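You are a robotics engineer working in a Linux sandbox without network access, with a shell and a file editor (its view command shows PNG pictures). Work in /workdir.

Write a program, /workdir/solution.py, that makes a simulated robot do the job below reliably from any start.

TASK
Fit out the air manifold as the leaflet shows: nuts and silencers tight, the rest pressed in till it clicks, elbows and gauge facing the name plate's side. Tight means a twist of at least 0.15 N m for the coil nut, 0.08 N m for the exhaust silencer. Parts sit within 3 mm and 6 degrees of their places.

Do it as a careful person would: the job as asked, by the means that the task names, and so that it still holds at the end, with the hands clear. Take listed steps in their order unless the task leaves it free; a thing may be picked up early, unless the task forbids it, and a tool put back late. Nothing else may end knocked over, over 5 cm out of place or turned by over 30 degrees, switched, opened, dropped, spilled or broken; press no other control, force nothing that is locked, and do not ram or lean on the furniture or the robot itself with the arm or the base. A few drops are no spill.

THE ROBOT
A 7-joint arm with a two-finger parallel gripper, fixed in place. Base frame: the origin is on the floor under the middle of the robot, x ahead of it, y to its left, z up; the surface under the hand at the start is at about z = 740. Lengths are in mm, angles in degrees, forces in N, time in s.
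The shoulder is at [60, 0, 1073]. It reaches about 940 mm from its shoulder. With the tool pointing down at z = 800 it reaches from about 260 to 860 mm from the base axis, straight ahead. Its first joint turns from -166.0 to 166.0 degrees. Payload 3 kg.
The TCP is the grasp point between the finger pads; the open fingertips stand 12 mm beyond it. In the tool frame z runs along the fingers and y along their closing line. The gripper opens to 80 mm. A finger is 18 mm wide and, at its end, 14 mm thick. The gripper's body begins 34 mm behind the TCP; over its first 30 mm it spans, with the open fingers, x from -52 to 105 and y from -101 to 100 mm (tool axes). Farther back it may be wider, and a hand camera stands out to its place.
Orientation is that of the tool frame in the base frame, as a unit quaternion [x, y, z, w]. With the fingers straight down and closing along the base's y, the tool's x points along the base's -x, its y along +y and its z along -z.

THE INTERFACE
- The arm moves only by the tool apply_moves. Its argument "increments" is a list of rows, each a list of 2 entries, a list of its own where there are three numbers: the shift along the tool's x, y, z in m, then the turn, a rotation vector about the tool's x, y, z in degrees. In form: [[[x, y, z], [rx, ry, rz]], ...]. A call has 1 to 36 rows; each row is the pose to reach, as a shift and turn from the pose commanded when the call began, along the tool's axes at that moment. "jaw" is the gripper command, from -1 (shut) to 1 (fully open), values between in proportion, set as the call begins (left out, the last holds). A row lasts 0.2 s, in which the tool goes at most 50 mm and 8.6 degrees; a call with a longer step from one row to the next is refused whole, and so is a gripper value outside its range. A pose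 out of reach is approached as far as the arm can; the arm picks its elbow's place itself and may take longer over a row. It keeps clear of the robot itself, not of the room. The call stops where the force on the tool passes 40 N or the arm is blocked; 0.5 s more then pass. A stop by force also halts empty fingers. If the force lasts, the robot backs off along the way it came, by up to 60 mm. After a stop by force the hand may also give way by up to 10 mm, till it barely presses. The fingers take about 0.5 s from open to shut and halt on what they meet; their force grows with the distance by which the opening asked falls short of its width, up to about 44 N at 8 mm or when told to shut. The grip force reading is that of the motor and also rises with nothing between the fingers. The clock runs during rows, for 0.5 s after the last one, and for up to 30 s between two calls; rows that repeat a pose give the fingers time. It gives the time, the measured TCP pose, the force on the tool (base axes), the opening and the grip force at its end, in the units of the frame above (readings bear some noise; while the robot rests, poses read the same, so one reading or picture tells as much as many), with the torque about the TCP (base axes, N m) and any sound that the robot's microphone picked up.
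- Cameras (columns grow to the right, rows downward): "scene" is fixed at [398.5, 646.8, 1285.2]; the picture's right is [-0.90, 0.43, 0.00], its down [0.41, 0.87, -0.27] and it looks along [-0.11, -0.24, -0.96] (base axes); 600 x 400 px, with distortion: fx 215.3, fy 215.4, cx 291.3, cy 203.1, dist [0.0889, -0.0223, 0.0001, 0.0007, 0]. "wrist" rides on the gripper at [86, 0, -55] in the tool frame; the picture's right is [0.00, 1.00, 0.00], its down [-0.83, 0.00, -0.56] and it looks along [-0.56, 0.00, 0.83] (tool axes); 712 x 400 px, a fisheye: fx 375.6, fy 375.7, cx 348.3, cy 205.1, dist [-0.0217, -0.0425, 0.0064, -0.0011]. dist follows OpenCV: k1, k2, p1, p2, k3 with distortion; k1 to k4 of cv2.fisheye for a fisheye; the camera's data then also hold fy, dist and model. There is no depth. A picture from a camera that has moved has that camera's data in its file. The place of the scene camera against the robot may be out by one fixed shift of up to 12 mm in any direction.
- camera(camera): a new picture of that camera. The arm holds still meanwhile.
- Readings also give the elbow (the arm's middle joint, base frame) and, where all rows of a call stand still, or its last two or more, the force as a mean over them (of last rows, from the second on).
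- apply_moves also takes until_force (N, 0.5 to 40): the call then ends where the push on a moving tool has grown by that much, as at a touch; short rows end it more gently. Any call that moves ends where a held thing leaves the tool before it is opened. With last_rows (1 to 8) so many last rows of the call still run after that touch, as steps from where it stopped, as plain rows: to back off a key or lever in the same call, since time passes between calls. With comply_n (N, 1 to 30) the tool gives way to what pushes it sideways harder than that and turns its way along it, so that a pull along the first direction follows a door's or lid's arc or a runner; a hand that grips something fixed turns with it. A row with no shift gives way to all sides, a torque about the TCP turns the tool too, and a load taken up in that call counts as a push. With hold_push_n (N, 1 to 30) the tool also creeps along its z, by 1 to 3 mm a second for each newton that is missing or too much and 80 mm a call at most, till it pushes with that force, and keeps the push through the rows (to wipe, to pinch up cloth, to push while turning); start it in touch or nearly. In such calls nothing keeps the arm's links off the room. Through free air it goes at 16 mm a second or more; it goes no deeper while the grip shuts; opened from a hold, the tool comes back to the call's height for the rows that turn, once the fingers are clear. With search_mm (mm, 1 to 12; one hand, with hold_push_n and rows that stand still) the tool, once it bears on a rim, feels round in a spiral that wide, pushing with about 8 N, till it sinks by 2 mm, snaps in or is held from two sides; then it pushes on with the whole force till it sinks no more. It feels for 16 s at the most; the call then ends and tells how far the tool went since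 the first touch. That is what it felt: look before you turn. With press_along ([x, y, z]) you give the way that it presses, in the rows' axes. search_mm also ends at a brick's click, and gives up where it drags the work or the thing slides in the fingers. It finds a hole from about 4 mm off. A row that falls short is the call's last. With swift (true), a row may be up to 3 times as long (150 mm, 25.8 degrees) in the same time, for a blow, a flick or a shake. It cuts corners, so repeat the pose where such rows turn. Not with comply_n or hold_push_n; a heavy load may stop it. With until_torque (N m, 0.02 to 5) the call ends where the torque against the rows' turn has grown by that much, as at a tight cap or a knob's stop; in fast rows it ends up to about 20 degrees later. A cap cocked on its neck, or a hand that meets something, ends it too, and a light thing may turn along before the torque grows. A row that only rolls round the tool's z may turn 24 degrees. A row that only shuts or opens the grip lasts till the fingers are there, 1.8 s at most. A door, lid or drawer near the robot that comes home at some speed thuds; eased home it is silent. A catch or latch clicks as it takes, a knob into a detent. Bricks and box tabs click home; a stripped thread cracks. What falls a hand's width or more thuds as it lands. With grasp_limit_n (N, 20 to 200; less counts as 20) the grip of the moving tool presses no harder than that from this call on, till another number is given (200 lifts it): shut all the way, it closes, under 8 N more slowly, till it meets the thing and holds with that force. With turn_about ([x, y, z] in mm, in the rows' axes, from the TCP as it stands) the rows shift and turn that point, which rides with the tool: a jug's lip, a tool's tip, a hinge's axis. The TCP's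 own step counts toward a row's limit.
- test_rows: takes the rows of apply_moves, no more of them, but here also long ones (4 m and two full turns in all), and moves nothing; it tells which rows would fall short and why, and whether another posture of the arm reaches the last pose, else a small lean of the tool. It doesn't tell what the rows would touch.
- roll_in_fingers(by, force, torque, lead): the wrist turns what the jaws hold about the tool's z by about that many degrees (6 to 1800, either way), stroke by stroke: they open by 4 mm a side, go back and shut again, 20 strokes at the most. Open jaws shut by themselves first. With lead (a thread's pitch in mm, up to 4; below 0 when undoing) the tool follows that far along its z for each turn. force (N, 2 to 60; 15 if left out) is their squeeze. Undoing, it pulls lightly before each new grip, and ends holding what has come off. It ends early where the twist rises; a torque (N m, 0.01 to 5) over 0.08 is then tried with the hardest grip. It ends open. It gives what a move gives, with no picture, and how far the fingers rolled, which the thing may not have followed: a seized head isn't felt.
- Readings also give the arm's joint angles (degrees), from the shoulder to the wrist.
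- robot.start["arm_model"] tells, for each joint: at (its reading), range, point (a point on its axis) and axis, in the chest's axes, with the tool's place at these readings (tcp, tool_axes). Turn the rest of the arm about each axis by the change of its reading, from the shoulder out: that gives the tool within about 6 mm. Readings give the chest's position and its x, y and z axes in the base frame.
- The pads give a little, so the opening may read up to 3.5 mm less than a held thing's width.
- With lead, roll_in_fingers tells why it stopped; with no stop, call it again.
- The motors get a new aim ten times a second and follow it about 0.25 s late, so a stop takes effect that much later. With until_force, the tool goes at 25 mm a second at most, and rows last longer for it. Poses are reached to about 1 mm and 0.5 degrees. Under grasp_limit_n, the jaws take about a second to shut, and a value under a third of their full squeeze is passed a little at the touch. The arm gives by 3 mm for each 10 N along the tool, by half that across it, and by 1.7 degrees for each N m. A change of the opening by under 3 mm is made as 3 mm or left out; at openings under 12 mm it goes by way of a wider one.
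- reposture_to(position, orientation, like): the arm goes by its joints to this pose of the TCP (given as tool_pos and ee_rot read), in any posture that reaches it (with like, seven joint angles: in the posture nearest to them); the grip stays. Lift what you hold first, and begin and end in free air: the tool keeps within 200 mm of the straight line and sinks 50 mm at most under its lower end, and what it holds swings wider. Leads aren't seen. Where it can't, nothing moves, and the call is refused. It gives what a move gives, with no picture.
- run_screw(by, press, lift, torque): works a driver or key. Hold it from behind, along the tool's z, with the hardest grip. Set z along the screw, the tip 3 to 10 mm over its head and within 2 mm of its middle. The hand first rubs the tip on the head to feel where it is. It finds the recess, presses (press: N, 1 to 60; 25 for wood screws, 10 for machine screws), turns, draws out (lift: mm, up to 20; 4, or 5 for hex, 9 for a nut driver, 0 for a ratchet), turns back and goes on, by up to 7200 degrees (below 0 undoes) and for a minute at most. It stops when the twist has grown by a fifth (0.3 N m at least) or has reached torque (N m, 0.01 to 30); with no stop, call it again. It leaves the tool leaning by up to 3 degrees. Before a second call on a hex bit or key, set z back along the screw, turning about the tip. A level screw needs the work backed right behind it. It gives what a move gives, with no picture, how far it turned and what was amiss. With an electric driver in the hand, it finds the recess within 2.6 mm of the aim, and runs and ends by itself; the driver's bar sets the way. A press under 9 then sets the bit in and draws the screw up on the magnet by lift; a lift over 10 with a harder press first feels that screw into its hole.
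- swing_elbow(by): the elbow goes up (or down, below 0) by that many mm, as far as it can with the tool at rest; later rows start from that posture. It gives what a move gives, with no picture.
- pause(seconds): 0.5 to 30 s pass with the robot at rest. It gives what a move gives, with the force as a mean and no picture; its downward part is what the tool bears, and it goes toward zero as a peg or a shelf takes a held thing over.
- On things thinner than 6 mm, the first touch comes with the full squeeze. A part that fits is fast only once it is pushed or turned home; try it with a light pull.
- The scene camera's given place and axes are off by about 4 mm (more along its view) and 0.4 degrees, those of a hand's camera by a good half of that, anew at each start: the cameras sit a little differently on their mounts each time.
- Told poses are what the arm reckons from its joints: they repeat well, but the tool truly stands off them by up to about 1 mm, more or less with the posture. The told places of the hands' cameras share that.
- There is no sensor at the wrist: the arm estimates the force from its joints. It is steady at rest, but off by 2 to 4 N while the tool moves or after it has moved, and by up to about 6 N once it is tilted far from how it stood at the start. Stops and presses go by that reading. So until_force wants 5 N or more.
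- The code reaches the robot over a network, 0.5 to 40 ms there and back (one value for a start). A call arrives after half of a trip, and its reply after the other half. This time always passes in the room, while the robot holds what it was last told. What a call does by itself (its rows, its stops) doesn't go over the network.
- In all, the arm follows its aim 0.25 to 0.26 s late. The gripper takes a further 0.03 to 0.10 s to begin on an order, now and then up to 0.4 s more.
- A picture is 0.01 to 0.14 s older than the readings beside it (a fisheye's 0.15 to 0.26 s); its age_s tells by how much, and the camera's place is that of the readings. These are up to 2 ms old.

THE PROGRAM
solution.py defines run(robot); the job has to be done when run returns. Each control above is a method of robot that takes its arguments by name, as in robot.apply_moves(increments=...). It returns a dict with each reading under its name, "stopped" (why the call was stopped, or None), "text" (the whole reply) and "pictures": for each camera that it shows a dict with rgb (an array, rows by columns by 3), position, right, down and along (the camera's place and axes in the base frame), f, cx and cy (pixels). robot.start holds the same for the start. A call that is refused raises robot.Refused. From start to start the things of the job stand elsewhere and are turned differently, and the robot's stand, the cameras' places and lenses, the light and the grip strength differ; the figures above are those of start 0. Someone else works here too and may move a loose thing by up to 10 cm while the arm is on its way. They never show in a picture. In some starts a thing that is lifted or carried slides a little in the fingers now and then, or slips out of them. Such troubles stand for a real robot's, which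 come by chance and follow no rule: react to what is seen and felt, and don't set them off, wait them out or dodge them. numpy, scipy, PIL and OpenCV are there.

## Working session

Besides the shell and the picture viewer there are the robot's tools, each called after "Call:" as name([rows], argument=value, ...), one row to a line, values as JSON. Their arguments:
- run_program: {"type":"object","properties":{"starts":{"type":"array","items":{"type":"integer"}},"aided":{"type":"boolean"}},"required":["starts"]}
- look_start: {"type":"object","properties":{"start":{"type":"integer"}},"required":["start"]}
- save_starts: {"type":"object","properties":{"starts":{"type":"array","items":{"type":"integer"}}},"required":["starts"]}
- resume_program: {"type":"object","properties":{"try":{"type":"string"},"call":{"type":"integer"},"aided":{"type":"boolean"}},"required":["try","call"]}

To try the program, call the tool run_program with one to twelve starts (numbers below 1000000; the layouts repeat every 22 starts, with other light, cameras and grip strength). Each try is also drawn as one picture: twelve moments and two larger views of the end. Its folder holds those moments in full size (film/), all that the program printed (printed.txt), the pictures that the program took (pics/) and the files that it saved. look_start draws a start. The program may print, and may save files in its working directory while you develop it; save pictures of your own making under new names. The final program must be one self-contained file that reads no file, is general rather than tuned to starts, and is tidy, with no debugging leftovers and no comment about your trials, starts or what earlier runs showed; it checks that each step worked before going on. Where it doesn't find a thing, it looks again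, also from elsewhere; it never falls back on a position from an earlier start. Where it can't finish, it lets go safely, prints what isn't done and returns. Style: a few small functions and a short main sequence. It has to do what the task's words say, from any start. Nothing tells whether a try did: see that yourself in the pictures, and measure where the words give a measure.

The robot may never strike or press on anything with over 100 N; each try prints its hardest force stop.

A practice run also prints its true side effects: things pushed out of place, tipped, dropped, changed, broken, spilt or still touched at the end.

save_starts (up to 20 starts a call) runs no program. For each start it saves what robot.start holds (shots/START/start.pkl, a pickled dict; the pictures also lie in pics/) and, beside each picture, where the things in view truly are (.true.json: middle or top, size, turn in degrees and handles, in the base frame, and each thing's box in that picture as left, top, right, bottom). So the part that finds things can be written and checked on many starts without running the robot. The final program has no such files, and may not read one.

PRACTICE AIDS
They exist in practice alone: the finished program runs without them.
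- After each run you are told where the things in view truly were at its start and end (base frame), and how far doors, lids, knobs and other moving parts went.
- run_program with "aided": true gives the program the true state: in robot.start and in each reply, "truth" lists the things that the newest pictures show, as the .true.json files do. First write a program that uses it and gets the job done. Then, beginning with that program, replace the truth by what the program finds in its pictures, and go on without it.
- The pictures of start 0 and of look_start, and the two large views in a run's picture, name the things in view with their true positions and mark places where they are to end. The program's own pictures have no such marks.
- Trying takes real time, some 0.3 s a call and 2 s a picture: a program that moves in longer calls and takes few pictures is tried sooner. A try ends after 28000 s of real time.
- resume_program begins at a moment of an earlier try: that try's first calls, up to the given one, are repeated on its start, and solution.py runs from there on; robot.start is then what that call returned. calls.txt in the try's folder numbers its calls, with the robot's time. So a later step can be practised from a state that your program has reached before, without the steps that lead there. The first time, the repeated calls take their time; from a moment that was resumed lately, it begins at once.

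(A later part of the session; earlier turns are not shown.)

Call:
run_program(starts=[176,177,178,179,180,181,182,183,184,185,186])

```text
start 176: the program ran to its end; ended at 2643 s after 1452 calls; force stops 0; side effects: air silencer0 on the floor; picture: runs/044_start176/film.png
truly, at the start (base frame, mm): manifold block middle [475.0, 332.0, 777.0], turned -42.0 degrees; solenoid coil middle [819.0, -17.0, 756.0], turned -111.0 degrees; solenoid coil middle [484.0, 163.0, 756.0], turned -170.0 degrees; solenoid coil middle [725.0, -45.0, 756.0], turned -166.0 degrees; coil nut middle [740.0, 363.0, 746.0], turned 96.0 degrees; coil plug middle [885.0, 271.0, 753.0], turned 83.0 degrees; elbow fitting middle [290.0, 440.0, 747.0], turned 149.0 degrees; blanking cap middle [340.0, 722.0, 747.0], turned 71.0 degrees; coil nut middle [616.0, 178.0, 746.0], turned -101.0 degrees; coil plug middle [535.0, 17.0, 753.0], turned -17.0 degrees; elbow fitting middle [301.0, 810.0, 747.0], turned -144.0 degrees; blanking cap middle [162.0, 485.0, 747.0], turned -19.0 degrees; coil nut middle [744.0, 30.0, 746.0], turned 70.0 degrees; coil plug middle [570.0, 431.0, 753.0], turned 135.0 degrees; elbow fitting middle [218.0, 395.0, 747.0], turned 91.0 degrees; blanking cap middle [126.0, 445.0, 747.0], turned -77.0 degrees
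truly, at the end (base frame, mm): manifold block middle [475.0, 332.0, 777.0], turned -42.0 degrees; solenoid coil middle [819.0, -17.0, 756.0], turned -111.0 degrees; solenoid coil middle [484.0, 163.0, 756.0], turned -170.0 degrees; solenoid coil middle [725.0, -45.0, 756.0], turned -166.0 degrees; coil nut middle [740.0, 363.0, 746.0], turned 96.0 degrees; coil plug middle [885.0, 271.0, 753.0], turned 83.0 degrees; elbow fitting middle [290.0, 440.0, 747.0], turned 149.0 degrees; coil nut middle [616.0, 178.0, 746.0], turned -101.0 degrees; coil plug middle [535.0, 17.0, 753.0], turned -17.0 degrees; coil nut middle [744.0, 30.0, 746.0], turned 70.0 degrees; coil plug middle [570.0, 431.0, 753.0], turned 135.0 degrees; elbow fitting middle [218.0, 395.0, 747.0], turned 91.0 degrees; pressure gauge middle [103.0, 647.0, 750.0], turned 155.0 degrees; exhaust silencer middle [706.0, 182.0, 8.0], turned -174.0 degrees; exhaust silencer middle [578.0, 271.0, 786.0], turned 103.0 degrees; leaflet middle [651.0, 621.0, 873.0], turned -46.0 degrees
Trying again: the silencer slipped out of the fingers.
Trying again: the silencer slipped out of the fingers.
Trying again: there is no room above the hand.
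Trying again: no silencer was found.
Trying again: no silencer was found.
Trying again: no silencer was found.
Trying again: there is no room above the hand.
Trying again: there is no room above the hand.
Trying again: no silencer was found.
Trying again: no silencer was found.
Trying again: no silencer was found.
Trying again: no silencer was found.
Trying again: no silencer was found.
Trying again: no silencer was found.
Trying again: no silencer was found.
Stopped: the silencer could not be fitted. Still to be fitted: silencer, coil, coil, coil, nut, nut, nut, plug, plug, plug, elbow, elbow, elbow, cap, cap, cap, gauge.

start 177: the program ran to its end; ended at 2720 s after 1000 calls; force stops 0; side effects: none; picture: runs/044_start177/film.png
truly, at the start (base frame, mm): manifold block middle [491.0, 532.0, 777.0], turned -67.0 degrees; solenoid coil middle [621.0, 149.0, 756.0], turned 32.0 degrees; solenoid coil middle [401.0, 358.0, 756.0], turned 106.0 degrees; solenoid coil middle [454.0, 269.0, 756.0], turned 174.0 degrees; coil nut middle [582.0, 51.0, 746.0], turned 160.0 degrees; coil plug middle [665.0, 279.0, 753.0], turned -60.0 degrees; elbow fitting middle [289.0, 538.0, 747.0], turned 35.0 degrees; blanking cap middle [366.0, 712.0, 747.0], turned -44.0 degrees; coil nut middle [379.0, 426.0, 746.0], turned 48.0 degrees; coil plug middle [732.0, 115.0, 753.0], turned -116.0 degrees; elbow fitting middle [348.0, 750.0, 747.0], turned -50.0 degrees; blanking cap middle [171.0, 443.0, 747.0], turned -53.0 degrees; coil nut middle [543.0, 187.0, 746.0], turned 99.0 degrees; coil plug middle [605.0, 336.0, 753.0], turned 39.0 degrees; elbow fitting middle [240.0, 468.0, 747.0], turned 105.0 degrees; pressure gauge middle [323.0,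 447.0, 750.0], turned 137.0 degrees
truly, at the end (base frame, mm): manifold block middle [491.0, 532.0, 777.0], turned -67.0 degrees; solenoid coil middle [543.0, 485.0, 790.0], turned -68.0 degrees; solenoid coil middle [518.0, 543.0, 790.0], turned -67.0 degrees; solenoid coil middle [494.0, 602.0, 790.0], turned -67.0 degrees; coil nut middle [480.0, 597.0, 812.0], turned -133.0 degrees; coil plug middle [512.0, 610.0, 798.0], turned -67.0 degrees; elbow fitting middle [454.0, 534.0, 779.0], turned -67.0 degrees; blanking cap middle [498.0, 448.0, 775.0], turned 145.0 degrees; coil nut middle [529.0, 479.0, 812.0], turned 10.0 degrees; coil plug middle [536.0, 551.0, 797.0], turned -68.0 degrees; elbow fitting middle [478.0, 475.0, 779.0], turned -68.0 degrees; blanking cap middle [474.0, 508.0, 775.0], turned 144.0 degrees; coil nut middle [504.0, 538.0, 812.0], turned 95.0 degrees; coil plug middle [561.0, 492.0, 798.0], turned -67.0 degrees; elbow fitting middle [429.0, 593.0, 779.0], turned -67.0 degrees; blanking cap middle [449.0, 567.0, 775.0], turned 147.0 degrees
The manifold is fitted out.

start 178: the program ran to its end; ended at 3020 s after 1090 calls; force stops 0; side effects: none; picture: runs/044_start178/film.png
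truly, at the start (base frame, mm): manifold block middle [565.0, 120.0, 777.0], turned -90.0 degrees; solenoid coil middle [320.0, 65.0, 756.0], turned -126.0 degrees; solenoid coil middle [360.0, -35.0, 756.0], turned -135.0 degrees; solenoid coil middle [420.0, -296.0, 756.0], turned 28.0 degrees; coil nut middle [477.0, 201.0, 746.0], turned 42.0 degrees; coil plug middle [743.0, -154.0, 753.0], turned -57.0 degrees; elbow fitting middle [331.0, 451.0, 747.0], turned -144.0 degrees; blanking cap middle [717.0, 446.0, 747.0], turned 129.0 degrees; coil nut middle [478.0, 141.0, 746.0], turned 112.0 degrees; coil plug middle [400.0, 85.0, 753.0], turned 44.0 degrees; elbow fitting middle [623.0, 316.0, 747.0], turned -129.0 degrees; blanking cap middle [286.0, 261.0, 747.0], turned -65.0 degrees; coil nut middle [663.0, -372.0, 746.0], turned -178.0 degrees; coil plug middle [349.0, -137.0, 753.0], turned -117.0 degrees; elbow fitting middle [690.0, 525.0, 747.0], turned 53.0 degrees; blanking cap middle [406.0, 303.0, 747.0], turned 68.0 degrees
truly, at the end (base frame, mm): manifold block middle [564.0, 119.0, 777.0], turned -90.0 degrees; solenoid coil middle [593.0, 119.0, 790.0], turned -90.0 degrees; solenoid coil middle [594.0, 183.0, 790.0], turned -90.0 degrees; solenoid coil middle [593.0, 55.0, 790.0], turned -91.0 degrees; coil nut middle [578.0, 119.0, 812.0], turned 168.0 degrees; coil plug middle [612.0, 55.0, 798.0], turned -90.0 degrees; elbow fitting middle [530.0, 199.0, 779.0], turned -90.0 degrees; blanking cap middle [538.0, 39.0, 775.0], turned 109.0 degrees; coil nut middle [578.0, 183.0, 812.0], turned -133.0 degrees; coil plug middle [613.0, 183.0, 798.0], turned -90.0 degrees; elbow fitting middle [530.0, 135.0, 779.0], turned -90.0 degrees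; blanking cap middle [538.0, 103.0, 775.0], turned 101.0 degrees; coil nut middle [578.0, 55.0, 812.0], turned 1.0 degrees; coil plug middle [613.0, 119.0, 797.0], turned -90.0 degrees; elbow fitting middle [530.0, 71.0, 779.0], turned -90.0 degrees; blanking cap middle [538.0, 167.0, 775.0], turned 101.0 degrees
Trying again: the nut slipped out of the fingers.
Trying again: the plug slipped out of the fingers.
Trying again: the elbow does not lie as it did.
Trying again: the elbow was not gripped as meant.
The manifold is fitted out.

start 179: the program ran to its end; ended at 2990 s after 1120 calls; force stops 0; side effects: none; picture: runs/044_start179/film.png
truly, at the start (base frame, mm): manifold block middle [413.0, 397.0, 777.0], turned 123.0 degrees; solenoid coil middle [823.0, 310.0, 756.0], turned -72.0 degrees; solenoid coil middle [486.0, 151.0, 756.0], turned 52.0 degrees; solenoid coil middle [780.0, 104.0, 756.0], turned -177.0 degrees; coil nut middle [622.0, 266.0, 746.0], turned 35.0 degrees; coil plug middle [584.0, 473.0, 753.0], turned 145.0 degrees; elbow fitting middle [201.0, 400.0, 747.0], turned 98.0 degrees; blanking cap middle [399.0, 740.0, 747.0], turned -123.0 degrees; coil nut middle [552.0, 235.0, 746.0], turned -103.0 degrees; coil plug middle [852.0, 183.0, 753.0], turned 180.0 degrees; elbow fitting middle [70.0, 559.0, 747.0], turned -1.0 degrees; blanking cap middle [538.0, 522.0, 747.0], turned -177.0 degrees; coil nut middle [640.0, 413.0, 746.0], turned 61.0 degrees; coil plug middle [645.0, 174.0, 753.0], turned 37.0 degrees; elbow fitting middle [388.0, 799.0, 747.0], turned -65.0 degrees; blanking cap middle [144.0, 817.0, 747.0], turned 97.0 degrees
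truly, at the end (base frame, mm): manifold block middle [412.0, 396.0, 777.0], turned 124.0 degrees; solenoid coil middle [388.0, 380.0, 790.0], turned 124.0 degrees; solenoid coil middle [423.0, 327.0, 790.0], turned 124.0 degrees; solenoid coil middle [352.0, 434.0, 790.0], turned 124.0 degrees; coil nut middle [435.0, 335.0, 812.0], turned 141.0 degrees; coil plug middle [407.0, 316.0, 798.0], turned 124.0 degrees; elbow fitting middle [413.0, 455.0, 779.0], turned 124.0 degrees; blanking cap middle [424.0, 424.0, 775.0], turned 173.0 degrees; coil nut middle [400.0, 388.0, 812.0], turned -95.0 degrees; coil plug middle [336.0, 423.0, 797.0], turned 124.0 degrees; elbow fitting middle [484.0, 348.0, 779.0], turned 123.0 degrees; blanking cap middle [389.0, 477.0, 775.0], turned 153.0 degrees; coil nut middle [364.0, 442.0, 812.0], turned 107.0 degrees; coil plug middle [372.0, 370.0, 798.0], turned 124.0 degrees; elbow fitting middle [449.0, 402.0, 779.0], turned 124.0 degrees; blanking cap middle [460.0, 371.0, 775.0], turned -178.0 degrees
Trying again: the coil does not lie as it did.
Trying again: the coil slipped out of the fingers.
Trying again: the nut slipped out of the fingers.
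Trying again: the plug slipped out of the fingers.
Trying again: the plug slipped out of the fingers.
The manifold is fitted out.

start 180: the program ran to its end; ended at 2845 s after 1008 calls; force stops 0; side effects: none; picture: runs/044_start180/film.png
truly, at the start (base frame, mm): manifold block middle [95.0, 606.0, 777.0], turned -37.0 degrees; solenoid coil middle [563.0, 197.0, 756.0], turned 135.0 degrees; solenoid coil middle [583.0, 341.0, 756.0], turned -43.0 degrees; solenoid coil middle [446.0, 199.0, 756.0], turned 84.0 degrees; coil nut middle [464.0, 472.0, 746.0], turned -176.0 degrees; coil plug middle [539.0, 109.0, 753.0], turned 143.0 degrees; elbow fitting middle [264.0, 611.0, 747.0], turned -8.0 degrees; blanking cap middle [-2.0, 783.0, 747.0], turned 153.0 degrees; coil nut middle [526.0, 241.0, 746.0], turned -48.0 degrees; coil plug middle [473.0, 320.0, 753.0], turned -160.0 degrees; elbow fitting middle [389.0, 722.0, 747.0], turned 158.0 degrees; blanking cap middle [287.0, 833.0, 747.0], turned -99.0 degrees; coil nut middle [497.0, 530.0, 746.0], turned -71.0 degrees; coil plug middle [516.0, 399.0, 753.0], turned -172.0 degrees; elbow fitting middle [344.0, 779.0, 747.0], turned 142.0 degrees; blanking cap middle [375.0, 590.0, 747.0], turned 96.0 degrees
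truly, at the end (base frame, mm): manifold block middle [95.0, 604.0, 777.0], turned -38.0 degrees; solenoid coil middle [113.0, 627.0, 790.0], turned -37.0 degrees; solenoid coil middle [163.0, 588.0, 790.0], turned -37.0 degrees; solenoid coil middle [62.0, 666.0, 790.0], turned -37.0 degrees; coil nut middle [154.0, 576.0, 812.0], turned -123.0 degrees; coil plug middle [175.0, 604.0, 798.0], turned -38.0 degrees; elbow fitting middle [264.0, 611.0, 747.0], turned -8.0 degrees; blanking cap middle [-2.0, 783.0, 747.0], turned 153.0 degrees; coil nut middle [103.0, 615.0, 812.0], turned 34.0 degrees; coil plug middle [74.0, 682.0, 798.0], turned -38.0 degrees; elbow fitting middle [11.0, 626.0, 779.0], turned -38.0 degrees; blanking cap middle [287.0, 833.0, 747.0], turned -99.0 degrees; coil nut middle [53.0, 654.0, 812.0], turned 8.0 degrees; coil plug middle [124.0, 643.0, 798.0], turned -37.0 degrees; elbow fitting middle [346.0, 402.0, 748.0], turned 91.0 degrees; blanking cap middle [375.0, 590.0, 747.0], turned 97.0 degrees
Trying again: the coil slipped out of the fingers.
Trying again: the elbow did not go into its hole.
Trying again: the elbow does not lie as it did.
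Trying again: the elbow does not lie as it did.
Trying again: the elbow does not lie as it did.
Trying again: the elbow does not lie as it did.
Trying again: the elbow does not lie as it did.
Trying again: the elbow does not lie as it did.
Trying again: the elbow does not lie as it did.
Trying again: the elbow does not lie as it did.
Trying again: the elbow does not lie as it did.
Trying again: the elbow does not lie as it did.
Trying again: the elbow does not lie as it did.
Stopped: the elbow could not be fitted. Still to be fitted: elbow, elbow, cap, cap, cap, gauge.

start 181: the program ran to its end; ended at 2795 s after 1047 calls; force stops 0; side effects: none; picture: runs/044_start181/film.png
truly, at the start (base frame, mm): manifold block middle [412.0, 484.0, 777.0], turned -134.0 degrees; solenoid coil middle [410.0, 330.0, 756.0], turned -151.0 degrees; solenoid coil middle [427.0, 135.0, 756.0], turned 67.0 degrees; solenoid coil middle [487.0, 391.0, 756.0], turned -157.0 degrees; coil nut middle [336.0, 215.0, 746.0], turned 125.0 degrees; coil plug middle [583.0, 248.0, 753.0], turned -149.0 degrees; elbow fitting middle [377.0, 667.0, 747.0], turned 77.0 degrees; blanking cap middle [341.0, 780.0, 747.0], turned 139.0 degrees; coil nut middle [565.0, 457.0, 746.0], turned -27.0 degrees; coil plug middle [641.0, 412.0, 753.0], turned 83.0 degrees; elbow fitting middle [297.0, 718.0, 747.0], turned -131.0 degrees; blanking cap middle [196.0, 501.0, 747.0], turned -92.0 degrees; coil nut middle [479.0, 185.0, 746.0], turned 44.0 degrees; coil plug middle [534.0, 302.0, 753.0], turned -69.0 degrees; elbow fitting middle [292.0, 529.0, 747.0], turned 16.0 degrees; blanking cap middle [206.0, 331.0, 747.0], turned 77.0 degrees
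truly, at the end (base frame, mm): manifold block middle [411.0, 485.0, 777.0], turned -134.0 degrees; solenoid coil middle [432.0, 466.0, 790.0], turned -133.0 degrees; solenoid coil middle [388.0, 419.0, 790.0], turned -134.0 degrees; solenoid coil middle [476.0, 512.0, 790.0], turned -133.0 degrees; coil nut middle [377.0, 430.0, 812.0], turned 155.0 degrees; coil plug middle [402.0, 406.0, 798.0], turned -134.0 degrees; elbow fitting middle [397.0, 521.0, 779.0], turned -134.0 degrees; blanking cap middle [337.0, 446.0, 775.0], turned -102.0 degrees; coil nut middle [465.0, 522.0, 812.0], turned -119.0 degrees; coil plug middle [491.0, 498.0, 798.0], turned -134.0 degrees; elbow fitting middle [353.0, 474.0, 779.0], turned -134.0 degrees; blanking cap middle [425.0, 538.0, 775.0], turned -117.0 degrees; coil nut middle [421.0, 476.0, 812.0], turned 62.0 degrees; coil plug middle [446.0, 452.0, 798.0], turned -134.0 degrees; elbow fitting middle [442.0, 567.0, 779.0], turned -134.0 degrees; blanking cap middle [381.0, 492.0, 775.0], turned 107.0 degrees
Trying again: there is no room to grip the plug.
The manifold is fitted out.

start 182: the program ran to its end; ended at 2900 s after 1057 calls; force stops 0; side effects: none; picture: runs/044_start182/film.png
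truly, at the start (base frame, mm): manifold block middle [473.0, 433.0, 777.0], turned -38.0 degrees; solenoid coil middle [385.0, 126.0, 756.0], turned 6.0 degrees; solenoid coil middle [689.0, 309.0, 756.0], turned -112.0 degrees; solenoid coil middle [665.0, 17.0, 756.0], turned 79.0 degrees; coil nut middle [529.0, 90.0, 746.0], turned 177.0 degrees; coil plug middle [494.0, -2.0, 753.0], turned -58.0 degrees; elbow fitting middle [207.0, 470.0, 747.0], turned -99.0 degrees; blanking cap middle [69.0, 504.0, 747.0], turned -22.0 degrees; coil nut middle [822.0, 316.0, 746.0], turned 67.0 degrees; coil plug middle [386.0, 301.0, 753.0], turned 13.0 degrees; elbow fitting middle [220.0, 806.0, 747.0], turned 97.0 degrees; blanking cap middle [283.0, 440.0, 747.0], turned -143.0 degrees; coil nut middle [463.0, 291.0, 746.0], turned -102.0 degrees; coil plug middle [675.0, 103.0, 753.0], turned -49.0 degrees; elbow fitting middle [403.0, 350.0, 747.0], turned -132.0 degrees; blanking cap middle [229.0, 251.0, 747.0], turned 21.0 degrees
truly, at the end (base frame, mm): manifold block middle [473.0, 433.0, 777.0], turned -38.0 degrees; solenoid coil middle [442.0, 495.0, 790.0], turned -38.0 degrees; solenoid coil middle [492.0, 456.0, 790.0], turned -39.0 degrees; solenoid coil middle [542.0, 416.0, 790.0], turned -38.0 degrees; coil nut middle [482.0, 444.0, 812.0], turned -54.0 degrees; coil plug middle [454.0, 511.0, 798.0], turned -38.0 degrees; elbow fitting middle [440.0, 416.0, 779.0], turned -38.0 degrees; blanking cap middle [470.0, 402.0, 775.0], turned 153.0 degrees; coil nut middle [532.0, 404.0, 812.0], turned -70.0 degrees; coil plug middle [504.0, 471.0, 797.0], turned -39.0 degrees; elbow fitting middle [490.0, 376.0, 779.0], turned -39.0 degrees;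 blanking cap middle [520.0, 363.0, 775.0], turned 157.0 degrees; coil nut middle [432.0, 484.0, 812.0], turned 34.0 degrees; coil plug middle [554.0, 431.0, 798.0], turned -39.0 degrees; elbow fitting middle [390.0, 456.0, 779.0], turned -38.0 degrees; blanking cap middle [420.0, 442.0, 775.0], turned 152.0 degrees
Trying again: the elbow does not lie as it did.
Trying again: the cap does not lie as it did.
The manifold is fitted out.

start 183: the program ran to its end; ended at 3085 s after 1120 calls; force stops 0; side effects: none; picture: runs/044_start183/film.png
truly, at the start (base frame, mm): manifold block middle [675.0, -14.0, 777.0], turned 84.0 degrees; solenoid coil middle [440.0, 18.0, 756.0], turned 82.0 degrees; solenoid coil middle [758.0, -219.0, 756.0], turned -4.0 degrees; solenoid coil middle [505.0, -81.0, 756.0], turned 50.0 degrees; coil nut middle [422.0, -230.0, 746.0], turned 136.0 degrees; coil plug middle [499.0, -229.0, 753.0], turned -35.0 degrees; elbow fitting middle [795.0, 280.0, 747.0], turned 106.0 degrees; blanking cap middle [505.0, 184.0, 747.0], turned -147.0 degrees; coil nut middle [811.0, -260.0, 746.0], turned 111.0 degrees; coil plug middle [583.0, -446.0, 753.0], turned 75.0 degrees; elbow fitting middle [700.0, 347.0, 747.0], turned -94.0 degrees; blanking cap middle [406.0, 233.0, 747.0], turned -2.0 degrees; coil nut middle [779.0, -66.0, 746.0], turned -16.0 degrees; coil plug middle [572.0, -327.0, 753.0], turned -18.0 degrees; elbow fitting middle [536.0, 108.0, 747.0], turned 12.0 degrees; blanking cap middle [399.0, 65.0, 747.0], turned -151.0 degrees
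truly, at the end (base frame, mm): manifold block middle [676.0, -14.0, 777.0], turned 84.0 degrees; solenoid coil middle [655.0, 52.0, 790.0], turned 84.0 degrees; solenoid coil middle [641.0, -75.0, 790.0], turned 84.0 degrees; solenoid coil middle [647.0, -11.0, 790.0], turned 83.0 degrees; coil nut middle [655.0, -76.0, 812.0], turned -113.0 degrees; coil plug middle [628.0, -9.0, 797.0], turned 84.0 degrees; elbow fitting middle [708.0, -34.0, 779.0], turned 84.0 degrees; blanking cap middle [704.0, -1.0, 775.0], turned 101.0 degrees; coil nut middle [662.0, -13.0, 812.0], turned -151.0 degrees; coil plug middle [635.0, 54.0, 797.0], turned 84.0 degrees; elbow fitting middle [715.0, 30.0, 779.0], turned 84.0 degrees; blanking cap middle [711.0, 62.0, 775.0], turned 118.0 degrees; coil nut middle [669.0, 51.0, 812.0], turned 71.0 degrees; coil plug middle [621.0, -73.0, 798.0], turned 84.0 degrees; elbow fitting middle [701.0, -98.0, 779.0], turned 84.0 degrees; blanking cap middle [697.0, -65.0, 775.0], turned 103.0 degrees
Trying again: the plug did not click.
Trying again: the plug did not click.
The manifold is fitted out.

start 184: the program ran to its end; ended at 2803 s after 1002 calls; force stops 0; side effects: none; picture: runs/044_start184/film.png
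truly, at the start (base frame, mm): manifold block middle [330.0, 383.0, 777.0], turned 136.0 degrees; solenoid coil middle [798.0, 162.0, 756.0], turned -154.0 degrees; solenoid coil middle [755.0, 402.0, 756.0], turned 36.0 degrees; solenoid coil middle [483.0, 431.0, 756.0], turned 153.0 degrees; coil nut middle [609.0, 427.0, 746.0], turned -19.0 degrees; coil plug middle [612.0, 330.0, 753.0], turned -41.0 degrees; elbow fitting middle [213.0, 750.0, 747.0], turned 84.0 degrees; blanking cap middle [362.0, 624.0, 747.0], turned -28.0 degrees; coil nut middle [544.0, 291.0, 746.0], turned -72.0 degrees; coil plug middle [622.0, 522.0, 753.0], turned 29.0 degrees; elbow fitting middle [47.0, 650.0, 747.0], turned -111.0 degrees; blanking cap middle [394.0, 741.0, 747.0], turned -72.0 degrees; coil nut middle [458.0, 159.0, 746.0], turned -18.0 degrees; coil plug middle [471.0, 512.0, 753.0], turned -27.0 degrees; elbow fitting middle [22.0, 591.0, 747.0], turned -129.0 degrees; blanking cap middle [171.0, 789.0, 747.0], turned -146.0 degrees
truly, at the end (base frame, mm): manifold block middle [329.0, 382.0, 777.0], turned 136.0 degrees; solenoid coil middle [263.0, 406.0, 790.0], turned 136.0 degrees; solenoid coil middle [355.0, 317.0, 790.0], turned 136.0 degrees; solenoid coil middle [309.0, 361.0, 790.0], turned 136.0 degrees; coil nut middle [319.0, 372.0, 812.0], turned 30.0 degrees; coil plug middle [250.0, 392.0, 797.0], turned 136.0 degrees; elbow fitting middle [410.0, 351.0, 779.0], turned 136.0 degrees; blanking cap middle [382.0, 367.0, 775.0], turned -23.0 degrees; coil nut middle [365.0, 327.0, 812.0], turned 62.0 degrees; coil plug middle [342.0, 303.0, 798.0], turned 136.0 degrees; elbow fitting middle [364.0, 395.0, 779.0], turned 137.0 degrees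; blanking cap middle [336.0, 412.0, 775.0], turned 172.0 degrees; coil nut middle [273.0, 416.0, 812.0], turned 64.0 degrees; coil plug middle [296.0, 347.0, 797.0], turned 136.0 degrees; elbow fitting middle [318.0, 440.0, 779.0], turned 135.0 degrees; blanking cap middle [290.0, 456.0, 775.0], turned -24.0 degrees
Trying again: the plug slipped out of the fingers.
The manifold is fitted out.

start 185: the program ran to its end; ended at 2649 s after 1007 calls; force stops 1, the hardest at 47 N; side effects: none; picture: runs/044_start185/film.png
truly, at the start (base frame, mm): manifold block middle [453.0, 541.0, 777.0], turned -57.0 degrees; solenoid coil middle [493.0, 329.0, 756.0], turned 20.0 degrees; solenoid coil middle [727.0, 349.0, 756.0], turned -89.0 degrees; solenoid coil middle [512.0, 117.0, 756.0], turned -19.0 degrees; coil nut middle [516.0, 258.0, 746.0], turned -54.0 degrees; coil plug middle [413.0, 276.0, 753.0], turned 43.0 degrees; elbow fitting middle [346.0, 461.0, 747.0], turned 81.0 degrees; blanking cap middle [85.0, 488.0, 747.0], turned -101.0 degrees; coil nut middle [419.0, 399.0, 746.0], turned -96.0 degrees; coil plug middle [619.0, 225.0, 753.0], turned 124.0 degrees; elbow fitting middle [-23.0, 799.0, 747.0], turned 33.0 degrees; blanking cap middle [259.0, 543.0, 747.0], turned 109.0 degrees; coil nut middle [622.0, 429.0, 746.0], turned -117.0 degrees; coil plug middle [633.0, 142.0, 753.0], turned 143.0 degrees; elbow fitting middle [29.0, 545.0, 747.0], turned -93.0 degrees; blanking cap middle [338.0, 820.0, 747.0], turned -130.0 degrees
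truly, at the end (base frame, mm): manifold block middle [453.0, 541.0, 777.0], turned -57.0 degrees; solenoid coil middle [443.0, 611.0, 790.0], turned -57.0 degrees; solenoid coil middle [478.0, 557.0, 790.0], turned -57.0 degrees; solenoid coil middle [512.0, 503.0, 790.0], turned -57.0 degrees; coil nut middle [465.0, 548.0, 812.0], turned 76.0 degrees; coil plug middle [528.0, 513.0, 798.0], turned -57.0 degrees; elbow fitting middle [450.0, 482.0, 779.0], turned -58.0 degrees; blanking cap middle [405.0, 567.0, 775.0], turned -39.0 degrees; coil nut middle [430.0, 602.0, 812.0], turned -9.0 degrees; coil plug middle [459.0, 621.0, 797.0], turned -57.0 degrees; elbow fitting middle [416.0, 536.0, 779.0], turned -58.0 degrees; blanking cap middle [440.0, 513.0, 775.0], turned 144.0 degrees; coil nut middle [499.0, 494.0, 812.0], turned 11.0 degrees; coil plug middle [494.0, 567.0, 797.0], turned -57.0 degrees; elbow fitting middle [381.0, 590.0, 779.0], turned -58.0 degrees; blanking cap middle [474.0, 459.0, 775.0], turned 143.0 degrees
The manifold is fitted out.

start 186: the program ran to its end; ended at 2863 s after 1053 calls; force stops 0; side effects: none; picture: runs/044_start186/film.png
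truly, at the start (base frame, mm): manifold block middle [326.0, 353.0, 777.0], turned -50.0 degrees; solenoid coil middle [481.0, 514.0, 756.0], turned -146.0 degrees; solenoid coil middle [618.0, 480.0, 756.0], turned 67.0 degrees; solenoid coil middle [509.0, 239.0, 756.0], turned -18.0 degrees; coil nut middle [519.0, 572.0, 746.0], turned 2.0 degrees; coil plug middle [697.0, 196.0, 753.0], turned 13.0 degrees; elbow fitting middle [402.0, 735.0, 747.0], turned -49.0 degrees; blanking cap middle [192.0, 558.0, 747.0], turned -7.0 degrees; coil nut middle [600.0, 194.0, 746.0], turned -126.0 degrees; coil plug middle [833.0, 243.0, 753.0], turned 91.0 degrees; elbow fitting middle [42.0, 752.0, 747.0], turned -156.0 degrees; blanking cap middle [355.0, 470.0, 747.0], turned -114.0 degrees; coil nut middle [479.0, 381.0, 746.0], turned -166.0 degrees; coil plug middle [826.0, 399.0, 753.0], turned 36.0 degrees; elbow fitting middle [422.0, 599.0, 747.0], turned -6.0 degrees; blanking cap middle [474.0, 666.0, 747.0], turned -128.0 degrees
truly, at the end (base frame, mm): manifold block middle [325.0, 350.0, 777.0], turned -50.0 degrees; solenoid coil middle [347.0, 368.0, 790.0], turned -50.0 degrees; solenoid coil middle [306.0, 417.0, 790.0], turned -50.0 degrees; solenoid coil middle [388.0, 320.0, 790.0], turned -50.0 degrees; coil nut middle [294.0, 408.0, 812.0], turned 83.0 degrees; coil plug middle [362.0, 381.0, 798.0], turned -50.0 degrees; elbow fitting middle [288.0, 340.0, 779.0], turned -50.0 degrees; blanking cap middle [315.0, 321.0, 775.0], turned -39.0 degrees; coil nut middle [336.0, 359.0, 812.0], turned -5.0 degrees; coil plug middle [321.0, 430.0, 798.0], turned -50.0 degrees; elbow fitting middle [330.0, 291.0, 779.0], turned -50.0 degrees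; blanking cap middle [274.0, 370.0, 775.0], turned -40.0 degrees; coil nut middle [377.0, 310.0, 812.0], turned 167.0 degrees; coil plug middle [403.0, 332.0, 798.0], turned -50.0 degrees; elbow fitting middle [247.0, 389.0, 779.0], turned -50.0 degrees; blanking cap middle [356.0, 272.0, 775.0], turned -39.0 degrees
Trying again: the plug does not lie as it did.
Trying again: the plug does not lie as it did.
The manifold is fitted out.
```

```bash
cd /workdir/dev; ls; wc -l src/*.py; ls ../runs/044_start176 ../runs/044_start180; cat ../runs/044_start176/printed.txt; echo ----; cat ../runs/044_start180/printed.txt
```

```text
all_plan.sh
cam.py
chk.py
data.py
debug.py
e1.py
e2.py
e3.py
ed.py
exp_lib.py
final_044.py
h.py
kin.py
lg.sh
lib.py
lib0.py
m1.py
m2.py
mk.sh
mke.sh
old
pr.sh
res.sh
src
src_022
src_023
src_027
src_028
src_029
src_031
src_037
src_040
src_041
src_043
t1.py
t_152.py
t_br.py
t_cal.py
t_cal2.py
t_cal3.py
t_cands.py
t_close.py
t_col.py
t_crop.py
t_dial.py
t_dims.py
t_dims2.py
t_end.py
t_ik.py
t_ins.py
t_label.py
t_lay.py
t_leaf.py
t_map.py
t_mast.py
t_mc.py
t_mo.py
t_parts.py
t_pd.py
t_plan.py
t_pres.py
t_rack.py
t_rests.py
t_scene.py
t_show.py
t_slab.py
t_stat.py
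t_take.py
t_tint.py
t_top.py
t_truth.py
t_tune.py
t_w.py
t_zoom.py
x_plug.py
x_restore.py
x_roll.py
x_survey.py
x_swing.py
x_thread.py
x_tip.py
   70 src/a_geometry.py
  140 src/b_shapes.py
  284 src/c_view.py
   92 src/d_parts.py
  148 src/e_arm.py
   97 src/f_room.py
  158 src/g_plan.py
  202 src/h_bench.py
  312 src/i_job.py
 1503 total
../runs/044_start176:
calls.txt
film
film.png
pics
printed.txt
solution.py

../runs/044_start180:
calls.txt
film
film.png
pics
printed.txt
solution.py
Trying again: the silencer slipped out of the fingers.
Trying again: the silencer slipped out of the fingers.
Trying again: there is no room above the hand.
Trying again: no silencer was found.
Trying again: no silencer was found.
Trying again: no silencer was found.
Trying again: there is no room above the hand.
Trying again: there is no room above the hand.
Trying again: no silencer was found.
Trying again: no silencer was found.
Trying again: no silencer was found.
Trying again: no silencer was found.
Trying again: no silencer was found.
Trying again: no silencer was found.
Trying again: no silencer was found.
Stopped: the silencer could not be fitted. Still to be fitted: silencer, coil, coil, coil, nut, nut, nut, plug, plug, plug, elbow, elbow, elbow, cap, cap, cap, gauge.
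----
Trying again: the coil slipped out of the fingers.
Trying again: the elbow did not go into its hole.
Trying again: the elbow does not lie as it did.
Trying again: the elbow does not lie as it did.
Trying again: the elbow does not lie as it did.
Trying again: the elbow does not lie as it did.
Trying again: the elbow does not lie as it did.
Trying again: the elbow does not lie as it did.
Trying again: the elbow does not lie as it did.
Trying again: the elbow does not lie as it did.
Trying again: the elbow does not lie as it did.
Trying again: the elbow does not lie as it did.
Trying again: the elbow does not lie as it did.
Stopped: the elbow could not be fitted. Still to be fitted: elbow, elbow, cap, cap, cap, gauge.
```

```bash
cd /workdir/dev; cat src/i_job.py
```

```text
# ---------------------------------------------------------------- choosing the next move

# The leaflet's steps: each part and its seat on the block.
STEPS = ([("silencer", shift(*at)) for at in EXHAUSTS]
         + [("coil", shift(*at)) for at in STEMS]
         + [("nut", shift(*at, 32)) for at in STEMS]
         + [("plug", shift(x, y + 31, 14)) for x, y in STEMS]
         + [("elbow", shift(*at)) for at in PORTS[0:6:2]]
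         + [("cap", shift(*at)) for at in PORTS[1:6:2]]
         + [("gauge", shift(*PORTS[6]))])


def is_urgent(bench, part):
    """Whether a part lies on the block, or so near it that the hand will hardly get at it when its turn comes."""
    block, last = bench.scenery["block"], max(k for k, (kind, _) in enumerate(STEPS) if kind == part.name)
    offset = abs(carry(inv(block.pose), part.centre())[:2])
    if (offset < (134, 42)).all() or (offset > (220, 170)).any():
        return offset[0] < 134 and offset[1] < 42
    earlier = [Thing(kind, SHAPES[kind], block.pose @ seat) for kind, seat in STEPS[:last]]
    room = Room([*bench.scenery.values(), *earlier])
    grips = ((posture(tool), width + PLAY) for tool, _, _, width in islice(skewed_grips(part), 650))
    return last > len(bench.fitted) and not any(q is not None and room.gaps(q, gap)[1:].min() > 8 for q, gap in grips)


def best_move(bench, kind, seat, whim, stuck):
    """The first move of the shortest route for any part of a kind; but what is or will be in the way goes first.

    When the work is stuck, a part is laid elsewhere, for a fresh try from there."""
    parts = [part for part in bench.loose if part.name == kind]
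    urgent = [part for part in bench.loose if whim < 5 and is_urgent(bench, part)]
    near = [other for other in bench.loose if any(0 < norm(other.centre() - part.centre()) < 130 for part in parts)]
    planners = {part: Planner(part, seat, bench.room(part), bench.scenery, lambda: whim * bench.chance.random())
                for part in parts + urgent + near}
    for candidates, route in [(parts if stuck else [], ASIDE),
                              *product([[part for part in urgent if part in parts]], ROUTES), (urgent, ASIDE),
                              *product([parts], ROUTES), (parts, ASIDE), (near, ASIDE)]:
        moves = list(filter(None, (planners[part].first_move(part, route) for part in candidates)))
        if moves:
            return min(moves, key=lambda move: move.cost + min(move.part.blur, 600) / 30)
    return None


def next_move(bench, kind, seat, whim, stuck):
    """The best next move, planned on a close look at the part that it moves; `whim` lets chance into the choice."""
    for _ in range(8):
        if all(part.name != kind for part in bench.loose):
            bench.search(20)
        parts = [part for part in bench.loose if part.name == kind]
        move = best_move(bench, kind, bench.scenery["block"].pose @ seat, whim, stuck)
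        doubtful = move.part if move else max(parts, key=attrgetter("blur"), default=None)
        if not doubtful or doubtful.blur <= SHARP:
            break
        bench.take_stock(bench.look_down_at(doubtful.centre()), doubtful)
        doubtful.blur = min(doubtful.blur, SHARP)
    if not move:
        raise Trouble(f"no {kind} can be brought to its seat" if parts else f"no {kind} was found")
    return move


# ---------------------------------------------------------------- handling the parts

# How far above its seat a part meets the rim of its hole, and where it comes to bear before it is made fast.
ENTRY = {"silencer": (5, 4.3), "coil": (41, 0), "nut": (9, 7.5), "plug": (8, 6),
         "elbow": (14, 1.6), "cap": (14, 1.6), "gauge": (14, 1.6)}
PITCH = 1.2


def bearing(move):
    return ENTRY[move.part.name][1] if move.host.name == "block" else 0


def take(bench, move):
    """Checks from just above that the part still lies there, and grips it."""
    arm, part, planned = bench.arm, move.part, move.source @ move.grasp
    before, opening = part.pose, min(move.width + 40, 80)
    bench.travel(bench.room().open_above(posture(planned), planned[2, 3] + 35, opening), opening)
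    bench.take_stock(bench.look(), part)
    if part not in bench.loose:
        raise Trouble(f"the {part.name} does not lie as it did")
    source = part.pose @ inv(before) @ move.source
    tool = pose((source @ move.grasp)[:3, 3], planned[:3, :3])
    if part.name not in ROUND or abs(source[2, 2]) < 0.9:
        tool = nudged(tool, twist_between(move.source, source) * (0, 0, 0, 0, 0, 1))
    if not bench.room(part).admits(tool, move.width + PLAY, arm.joints):
        raise Trouble(f"there is no room to grip the {part.name}")
    arm.move(raised(tool, arm.aim[2, 3] - tool[2, 3]), jaw=(move.width + PLAY) / 40 - 1)
    part.blur, part.host = np.inf, None
    if not arm.move(tool, step=5, until_force=7) and arm.tool[2, 3] > tool[2, 3] + 4:
        raise Trouble(f"the hand met something on its way to the {part.name}")
    arm.grip(0)
    if arm.gap < 5 or move.host.name != "table" and not -4 < arm.gap - move.width < 2:
        arm.grip(move.width + PLAY)
        raise Trouble(f"the {part.name} was not gripped as meant")
    bench.loose.remove(part)
    arm.held = part.at(inv(nudged(tool, twist_between(tool, arm.tool) * (1, 1, 1, 0, 0, 0))) @ source)


# How a part may have shifted in the fingers: how far it slid, how freely it turned, and how unlikely that is.
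SHIFTS = ((0, 0.3, 0), (0, 3, 0.08), (4, 3, 0.22), (-4, 3, 0.22), (8, 3, 0.32))


def sight(bench, move):
    """Sees from just above how the part sits in the fingers and where its hole lies."""
    view, host, held, fits = bench.look(), move.host, bench.arm.held, []
    end_on = unit(view.eye - view.tool[:3, 3])[2] > 0.9
    for slide, tilt, odds in SHIFTS[:1] if end_on else SHIFTS:
        T, agreement = fit([view], held.at(raised(view.tool @ held.pose, -slide)), bench.things(),
                           (1.5, 0.5, 1, 0.5, tilt, 0.5), (6, 4, 2, 2), view.tool[:3, :3])
        fits.append((agreement - odds, agreement, T))
    _, agreement, T = max(fits, key=first)
    if agreement < 0.2:
        raise Trouble(f"the {held.name} does not sit in the fingers as meant")
    held.pose = inv(view.tool) @ T
    seen, agreement = fit([view], host.joined(bench.riders(host)), bench.things(host) + [held.at(T)],
                          (1.5, 1.5, 0.7, 0.05, 0.05, 0.4), (6, 4, 2, 2))
    if agreement < 0.2:
        host.blur = np.inf
        raise Trouble(f"the {host.name} is not where it was")
    bench.shift_fixture(host, seen)


def height(arm, move):
    """How far the held part is above its goal."""
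    return (arm.tool @ arm.held.pose - move.goal)[2, 3]


def insert(bench, move):
    """Lowers the held part into its hole, feeling round for it if it bears on the rim."""
    arm, rim = bench.arm, ENTRY[move.part.name][0]
    bench.travel(posture_above(move.goal @ inv(arm.held.pose), rim + 10))
    sight(bench, move)
    tool = move.goal @ inv(arm.held.pose)
    if not bench.room().admits(raised(tool, 2), arm.gap, arm.joints):
        raise Trouble(f"there is no room to set the {move.part.name} in")
    arm.move(raised(tool, rim + 5), still=1)
    arm.heard = ""
    arm.move(raised(tool, -2 if move.host.name == "block" else 0), step=3, until_force=6)
    wiggle, search = {"wiggle": True}, {"search_mm": 5}  # a search may drag a light rack along, so there it comes last
    for way in (search, wiggle, None) if move.host.name == "block" else (wiggle, search, None):
        if height(arm, move) < bearing(move) + 3.5:
            return
        if way is None:
            raise Trouble(f"the {move.part.name} did not go into its hole")
        arm.push(10, **way)
        if norm((arm.tool - tool)[:2, 3]) > 3:
            move.host.blur = np.inf


def press_home(arm, move):
    for force in (18, 22, 26, 30, 30, 30):
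        if height(arm, move) > 3.5:
            arm.push(13, wiggle=True)
        arm.push(force)
        if "snap" in arm.heard or "click" in arm.heard:
            return
        if height(arm, move) < -8:
            break
    raise Trouble(f"the {move.part.name} did not click")


def screw_tight(arm, move):
    """Turns stroke by stroke till the twist is reached, with the hand following the part down its thread."""
    kind, seated = move.part.name, move.goal @ inv(arm.held.pose)
    seated = hand_pose(np.r_[move.goal[:2, 3], seated[2, 3]], heading(-seated[:3, 0]))
    arm.held = None
    for stroke in range(1, 60):
        reply = arm.note(arm.robot.roll_in_fingers(by=STROKE, force=45, lead=PITCH, torque=TWISTS[kind]))
        if "rose to the torque" in reply["text"]:
            return
        if arm.gap < move.width:
            break
        arm.move(raised(seated, max(bearing(move) - stroke * STROKE / 360 * PITCH, 0)))
    raise Trouble(f"the {kind} did not take its thread")


def let_go(arm, width):
    """Opens the jaws a little and lifts the hand straight off."""
    arm.held = None
    if arm.gap < width + 3:
        arm.grip(width + RELEASE)
    arm.move(raised(arm.aim, 45), step=10)


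def seat_part(bench, move):
    """Puts the held part on the block, makes it fast, and checks in a picture that it sits there."""
    arm, kind = bench.arm, move.part.name
    if norm((move.source - move.goal)[:2, 3]) > 4 or height(arm, move) > bearing(move) + 4:
        insert(bench, move)
        if kind == "silencer":  # it is top-heavy, so its thread has to catch before the jaws first open
            arm.push(8, wiggle=True)
    if kind in TWISTS:
        screw_tight(arm, move)
    elif kind != "coil":
        press_home(arm, move)
    let_go(arm, move.width)
    view, part = bench.look(), move.placed()
    T, agreement = fit([view], part, bench.things(), (0.5, 0.5, 3, 1, 1, 5), (6, 4, 2, 2))
    *_, high, _, _, turned = twist_between(move.goal, T)
    present = presence(view, part.at(T), bench.things())[0] + agreement >= 0.45
    if not present or high > 3 or kind not in ROUND and abs(turned) > 5:
        raise Trouble(f"the {kind} is not in its seat")
    bench.fitted.append(part)


def stand_in_rack(bench, move):
    insert(bench, move)
    bench.loose.append(move.placed())
    let_go(bench.arm, move.width)


def lay_down(bench, tool):
    """Sets the held part on the table from a tool pose."""
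    arm = bench.arm
    bench.travel(posture_above(tool, 15))
    arm.move(tool, step=3, until_force=6)
    bench.loose.append(arm.held.at(arm.tool @ arm.held.pose))
    let_go(arm, arm.gap)


def free_the_hand(bench):
    """Lays a part that is still held down where there is room."""
    arm = bench.arm
    if arm.held and arm.gap >= 4:
        room, part = bench.room(), arm.held.at(arm.tool @ arm.held.pose)
        spots = free_spots(room, bench.scenery["table"], part.centre())
        tools = [resting(part.name, -part.pose[2, :3], yaw, spot + drop * Z).pose @ inv(arm.held.pose)
                 for drop, spot, yaw in product((1, 8, 16, 30), spots, range(0, 360, 30))]
        lay_down(bench, min(tools, key=lambda T: room.cost(T, arm.gap + RELEASE) + T[2, 3] / 2 + bench.chance.random()))
    arm.held = None


def recover(bench, move, thorough):
    """Makes up for what went wrong in the last move, if anything: frees the hand and finds what has gone astray.

    Gives the move anew if its part has stayed in the seat, where it only needs to be made fast."""
    free_the_hand(bench)
    tool, part = bench.arm.tool, None
    for name in SLABS:
        if bench.scenery[name].blur or move and thorough:
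            bench.locate(name)
    if move and move.part.name in bench.missing():
        bench.suspect(tool[:3, 3])
        ends = move.placed().at(raised(move.goal, bearing(move) / 2)), replace(move.part, pose=move.source, blur=SHARP)
        part = next((end for end in ends if norm((tool - end.pose @ move.grasp)[:2, 3]) < 12), None)
    if part:
        bench.loose.append(part)
        bench.take_stock(bench.look_down_at(part.centre()), part)
    bench.search(6)
    return part in bench.loose and part.host is bench.scenery["block"] and replace(move, part=part, source=part.pose)


# ---------------------------------------------------------------- the job

def get_bearings(bench):
    for offset in (0, -13):
        try:
            return bench.survey(offset)
        except Trouble as trouble:
            print(f"Looking again: {trouble}.")
    raise Trouble("the bench could not be made out")


def fit_part(bench, kind, seat):
    """Brings a part of a kind to a seat, move by move, looking and planning anew after each move and each mishap."""
    move, whim, mishaps = None, 0, 0
    while whim < 12:
        try:
            move = (recover(bench, move, thorough=whim >= 2)
                    or next_move(bench, kind, seat, whim, stuck=mishaps % 4 == 3))
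            take(bench, move)
            if move.host.name == "block":
                return seat_part(bench, move)
            if move.host.name == "table":
                lay_down(bench, move.goal @ inv(bench.arm.held.pose))
            else:
                stand_in_rack(bench, move)
            move, whim, mishaps = None, whim + 0.3, 0
        except (Trouble, bench.arm.robot.Refused) as trouble:
            print(f"Trying again: {trouble}.")
            whim, mishaps = (whim + 0.3, mishaps) if isinstance(trouble, Slip) else (whim + 1, mishaps + 1)
    raise Trouble(f"the {kind} could not be fitted")


def check_dial(bench):
    """Looks at that face of the fitted gauge which is turned to the robot."""
    gauge = bench.fitted[-1]
    across = gauge.pose[:3, 1] * np.sign(gauge.pose[:3, 1] @ (gauge.centre() - SHOULDER))
    if wrong_face(bench.look_down_at(gauge.centre() + 25 * Z, 190, heading(across), slant=44), gauge):
        raise Trouble("the gauge does not face the name plate's side")


def withdraw(bench):
    try:
        free_the_hand(bench)
    except (Trouble, bench.arm.robot.Refused) as trouble:
        print(f"Letting go here: {trouble}.")
        let_go(bench.arm, bench.arm.gap)
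    bench.arm.move(raised(bench.arm.aim, 80))


def run(robot):
    bench = Bench(Arm(robot))
    try:
        get_bearings(bench)
        for kind, seat in STEPS:
            fit_part(bench, kind, seat)
        check_dial(bench)
        print("The manifold is fitted out.")
    except (Trouble, robot.Refused) as trouble:
        left = ", ".join(kind for kind, _ in STEPS[len(bench.fitted):])
        print(f"Stopped: {trouble}. Still to be fitted: {left or 'nothing'}.")
    withdraw(bench)
```

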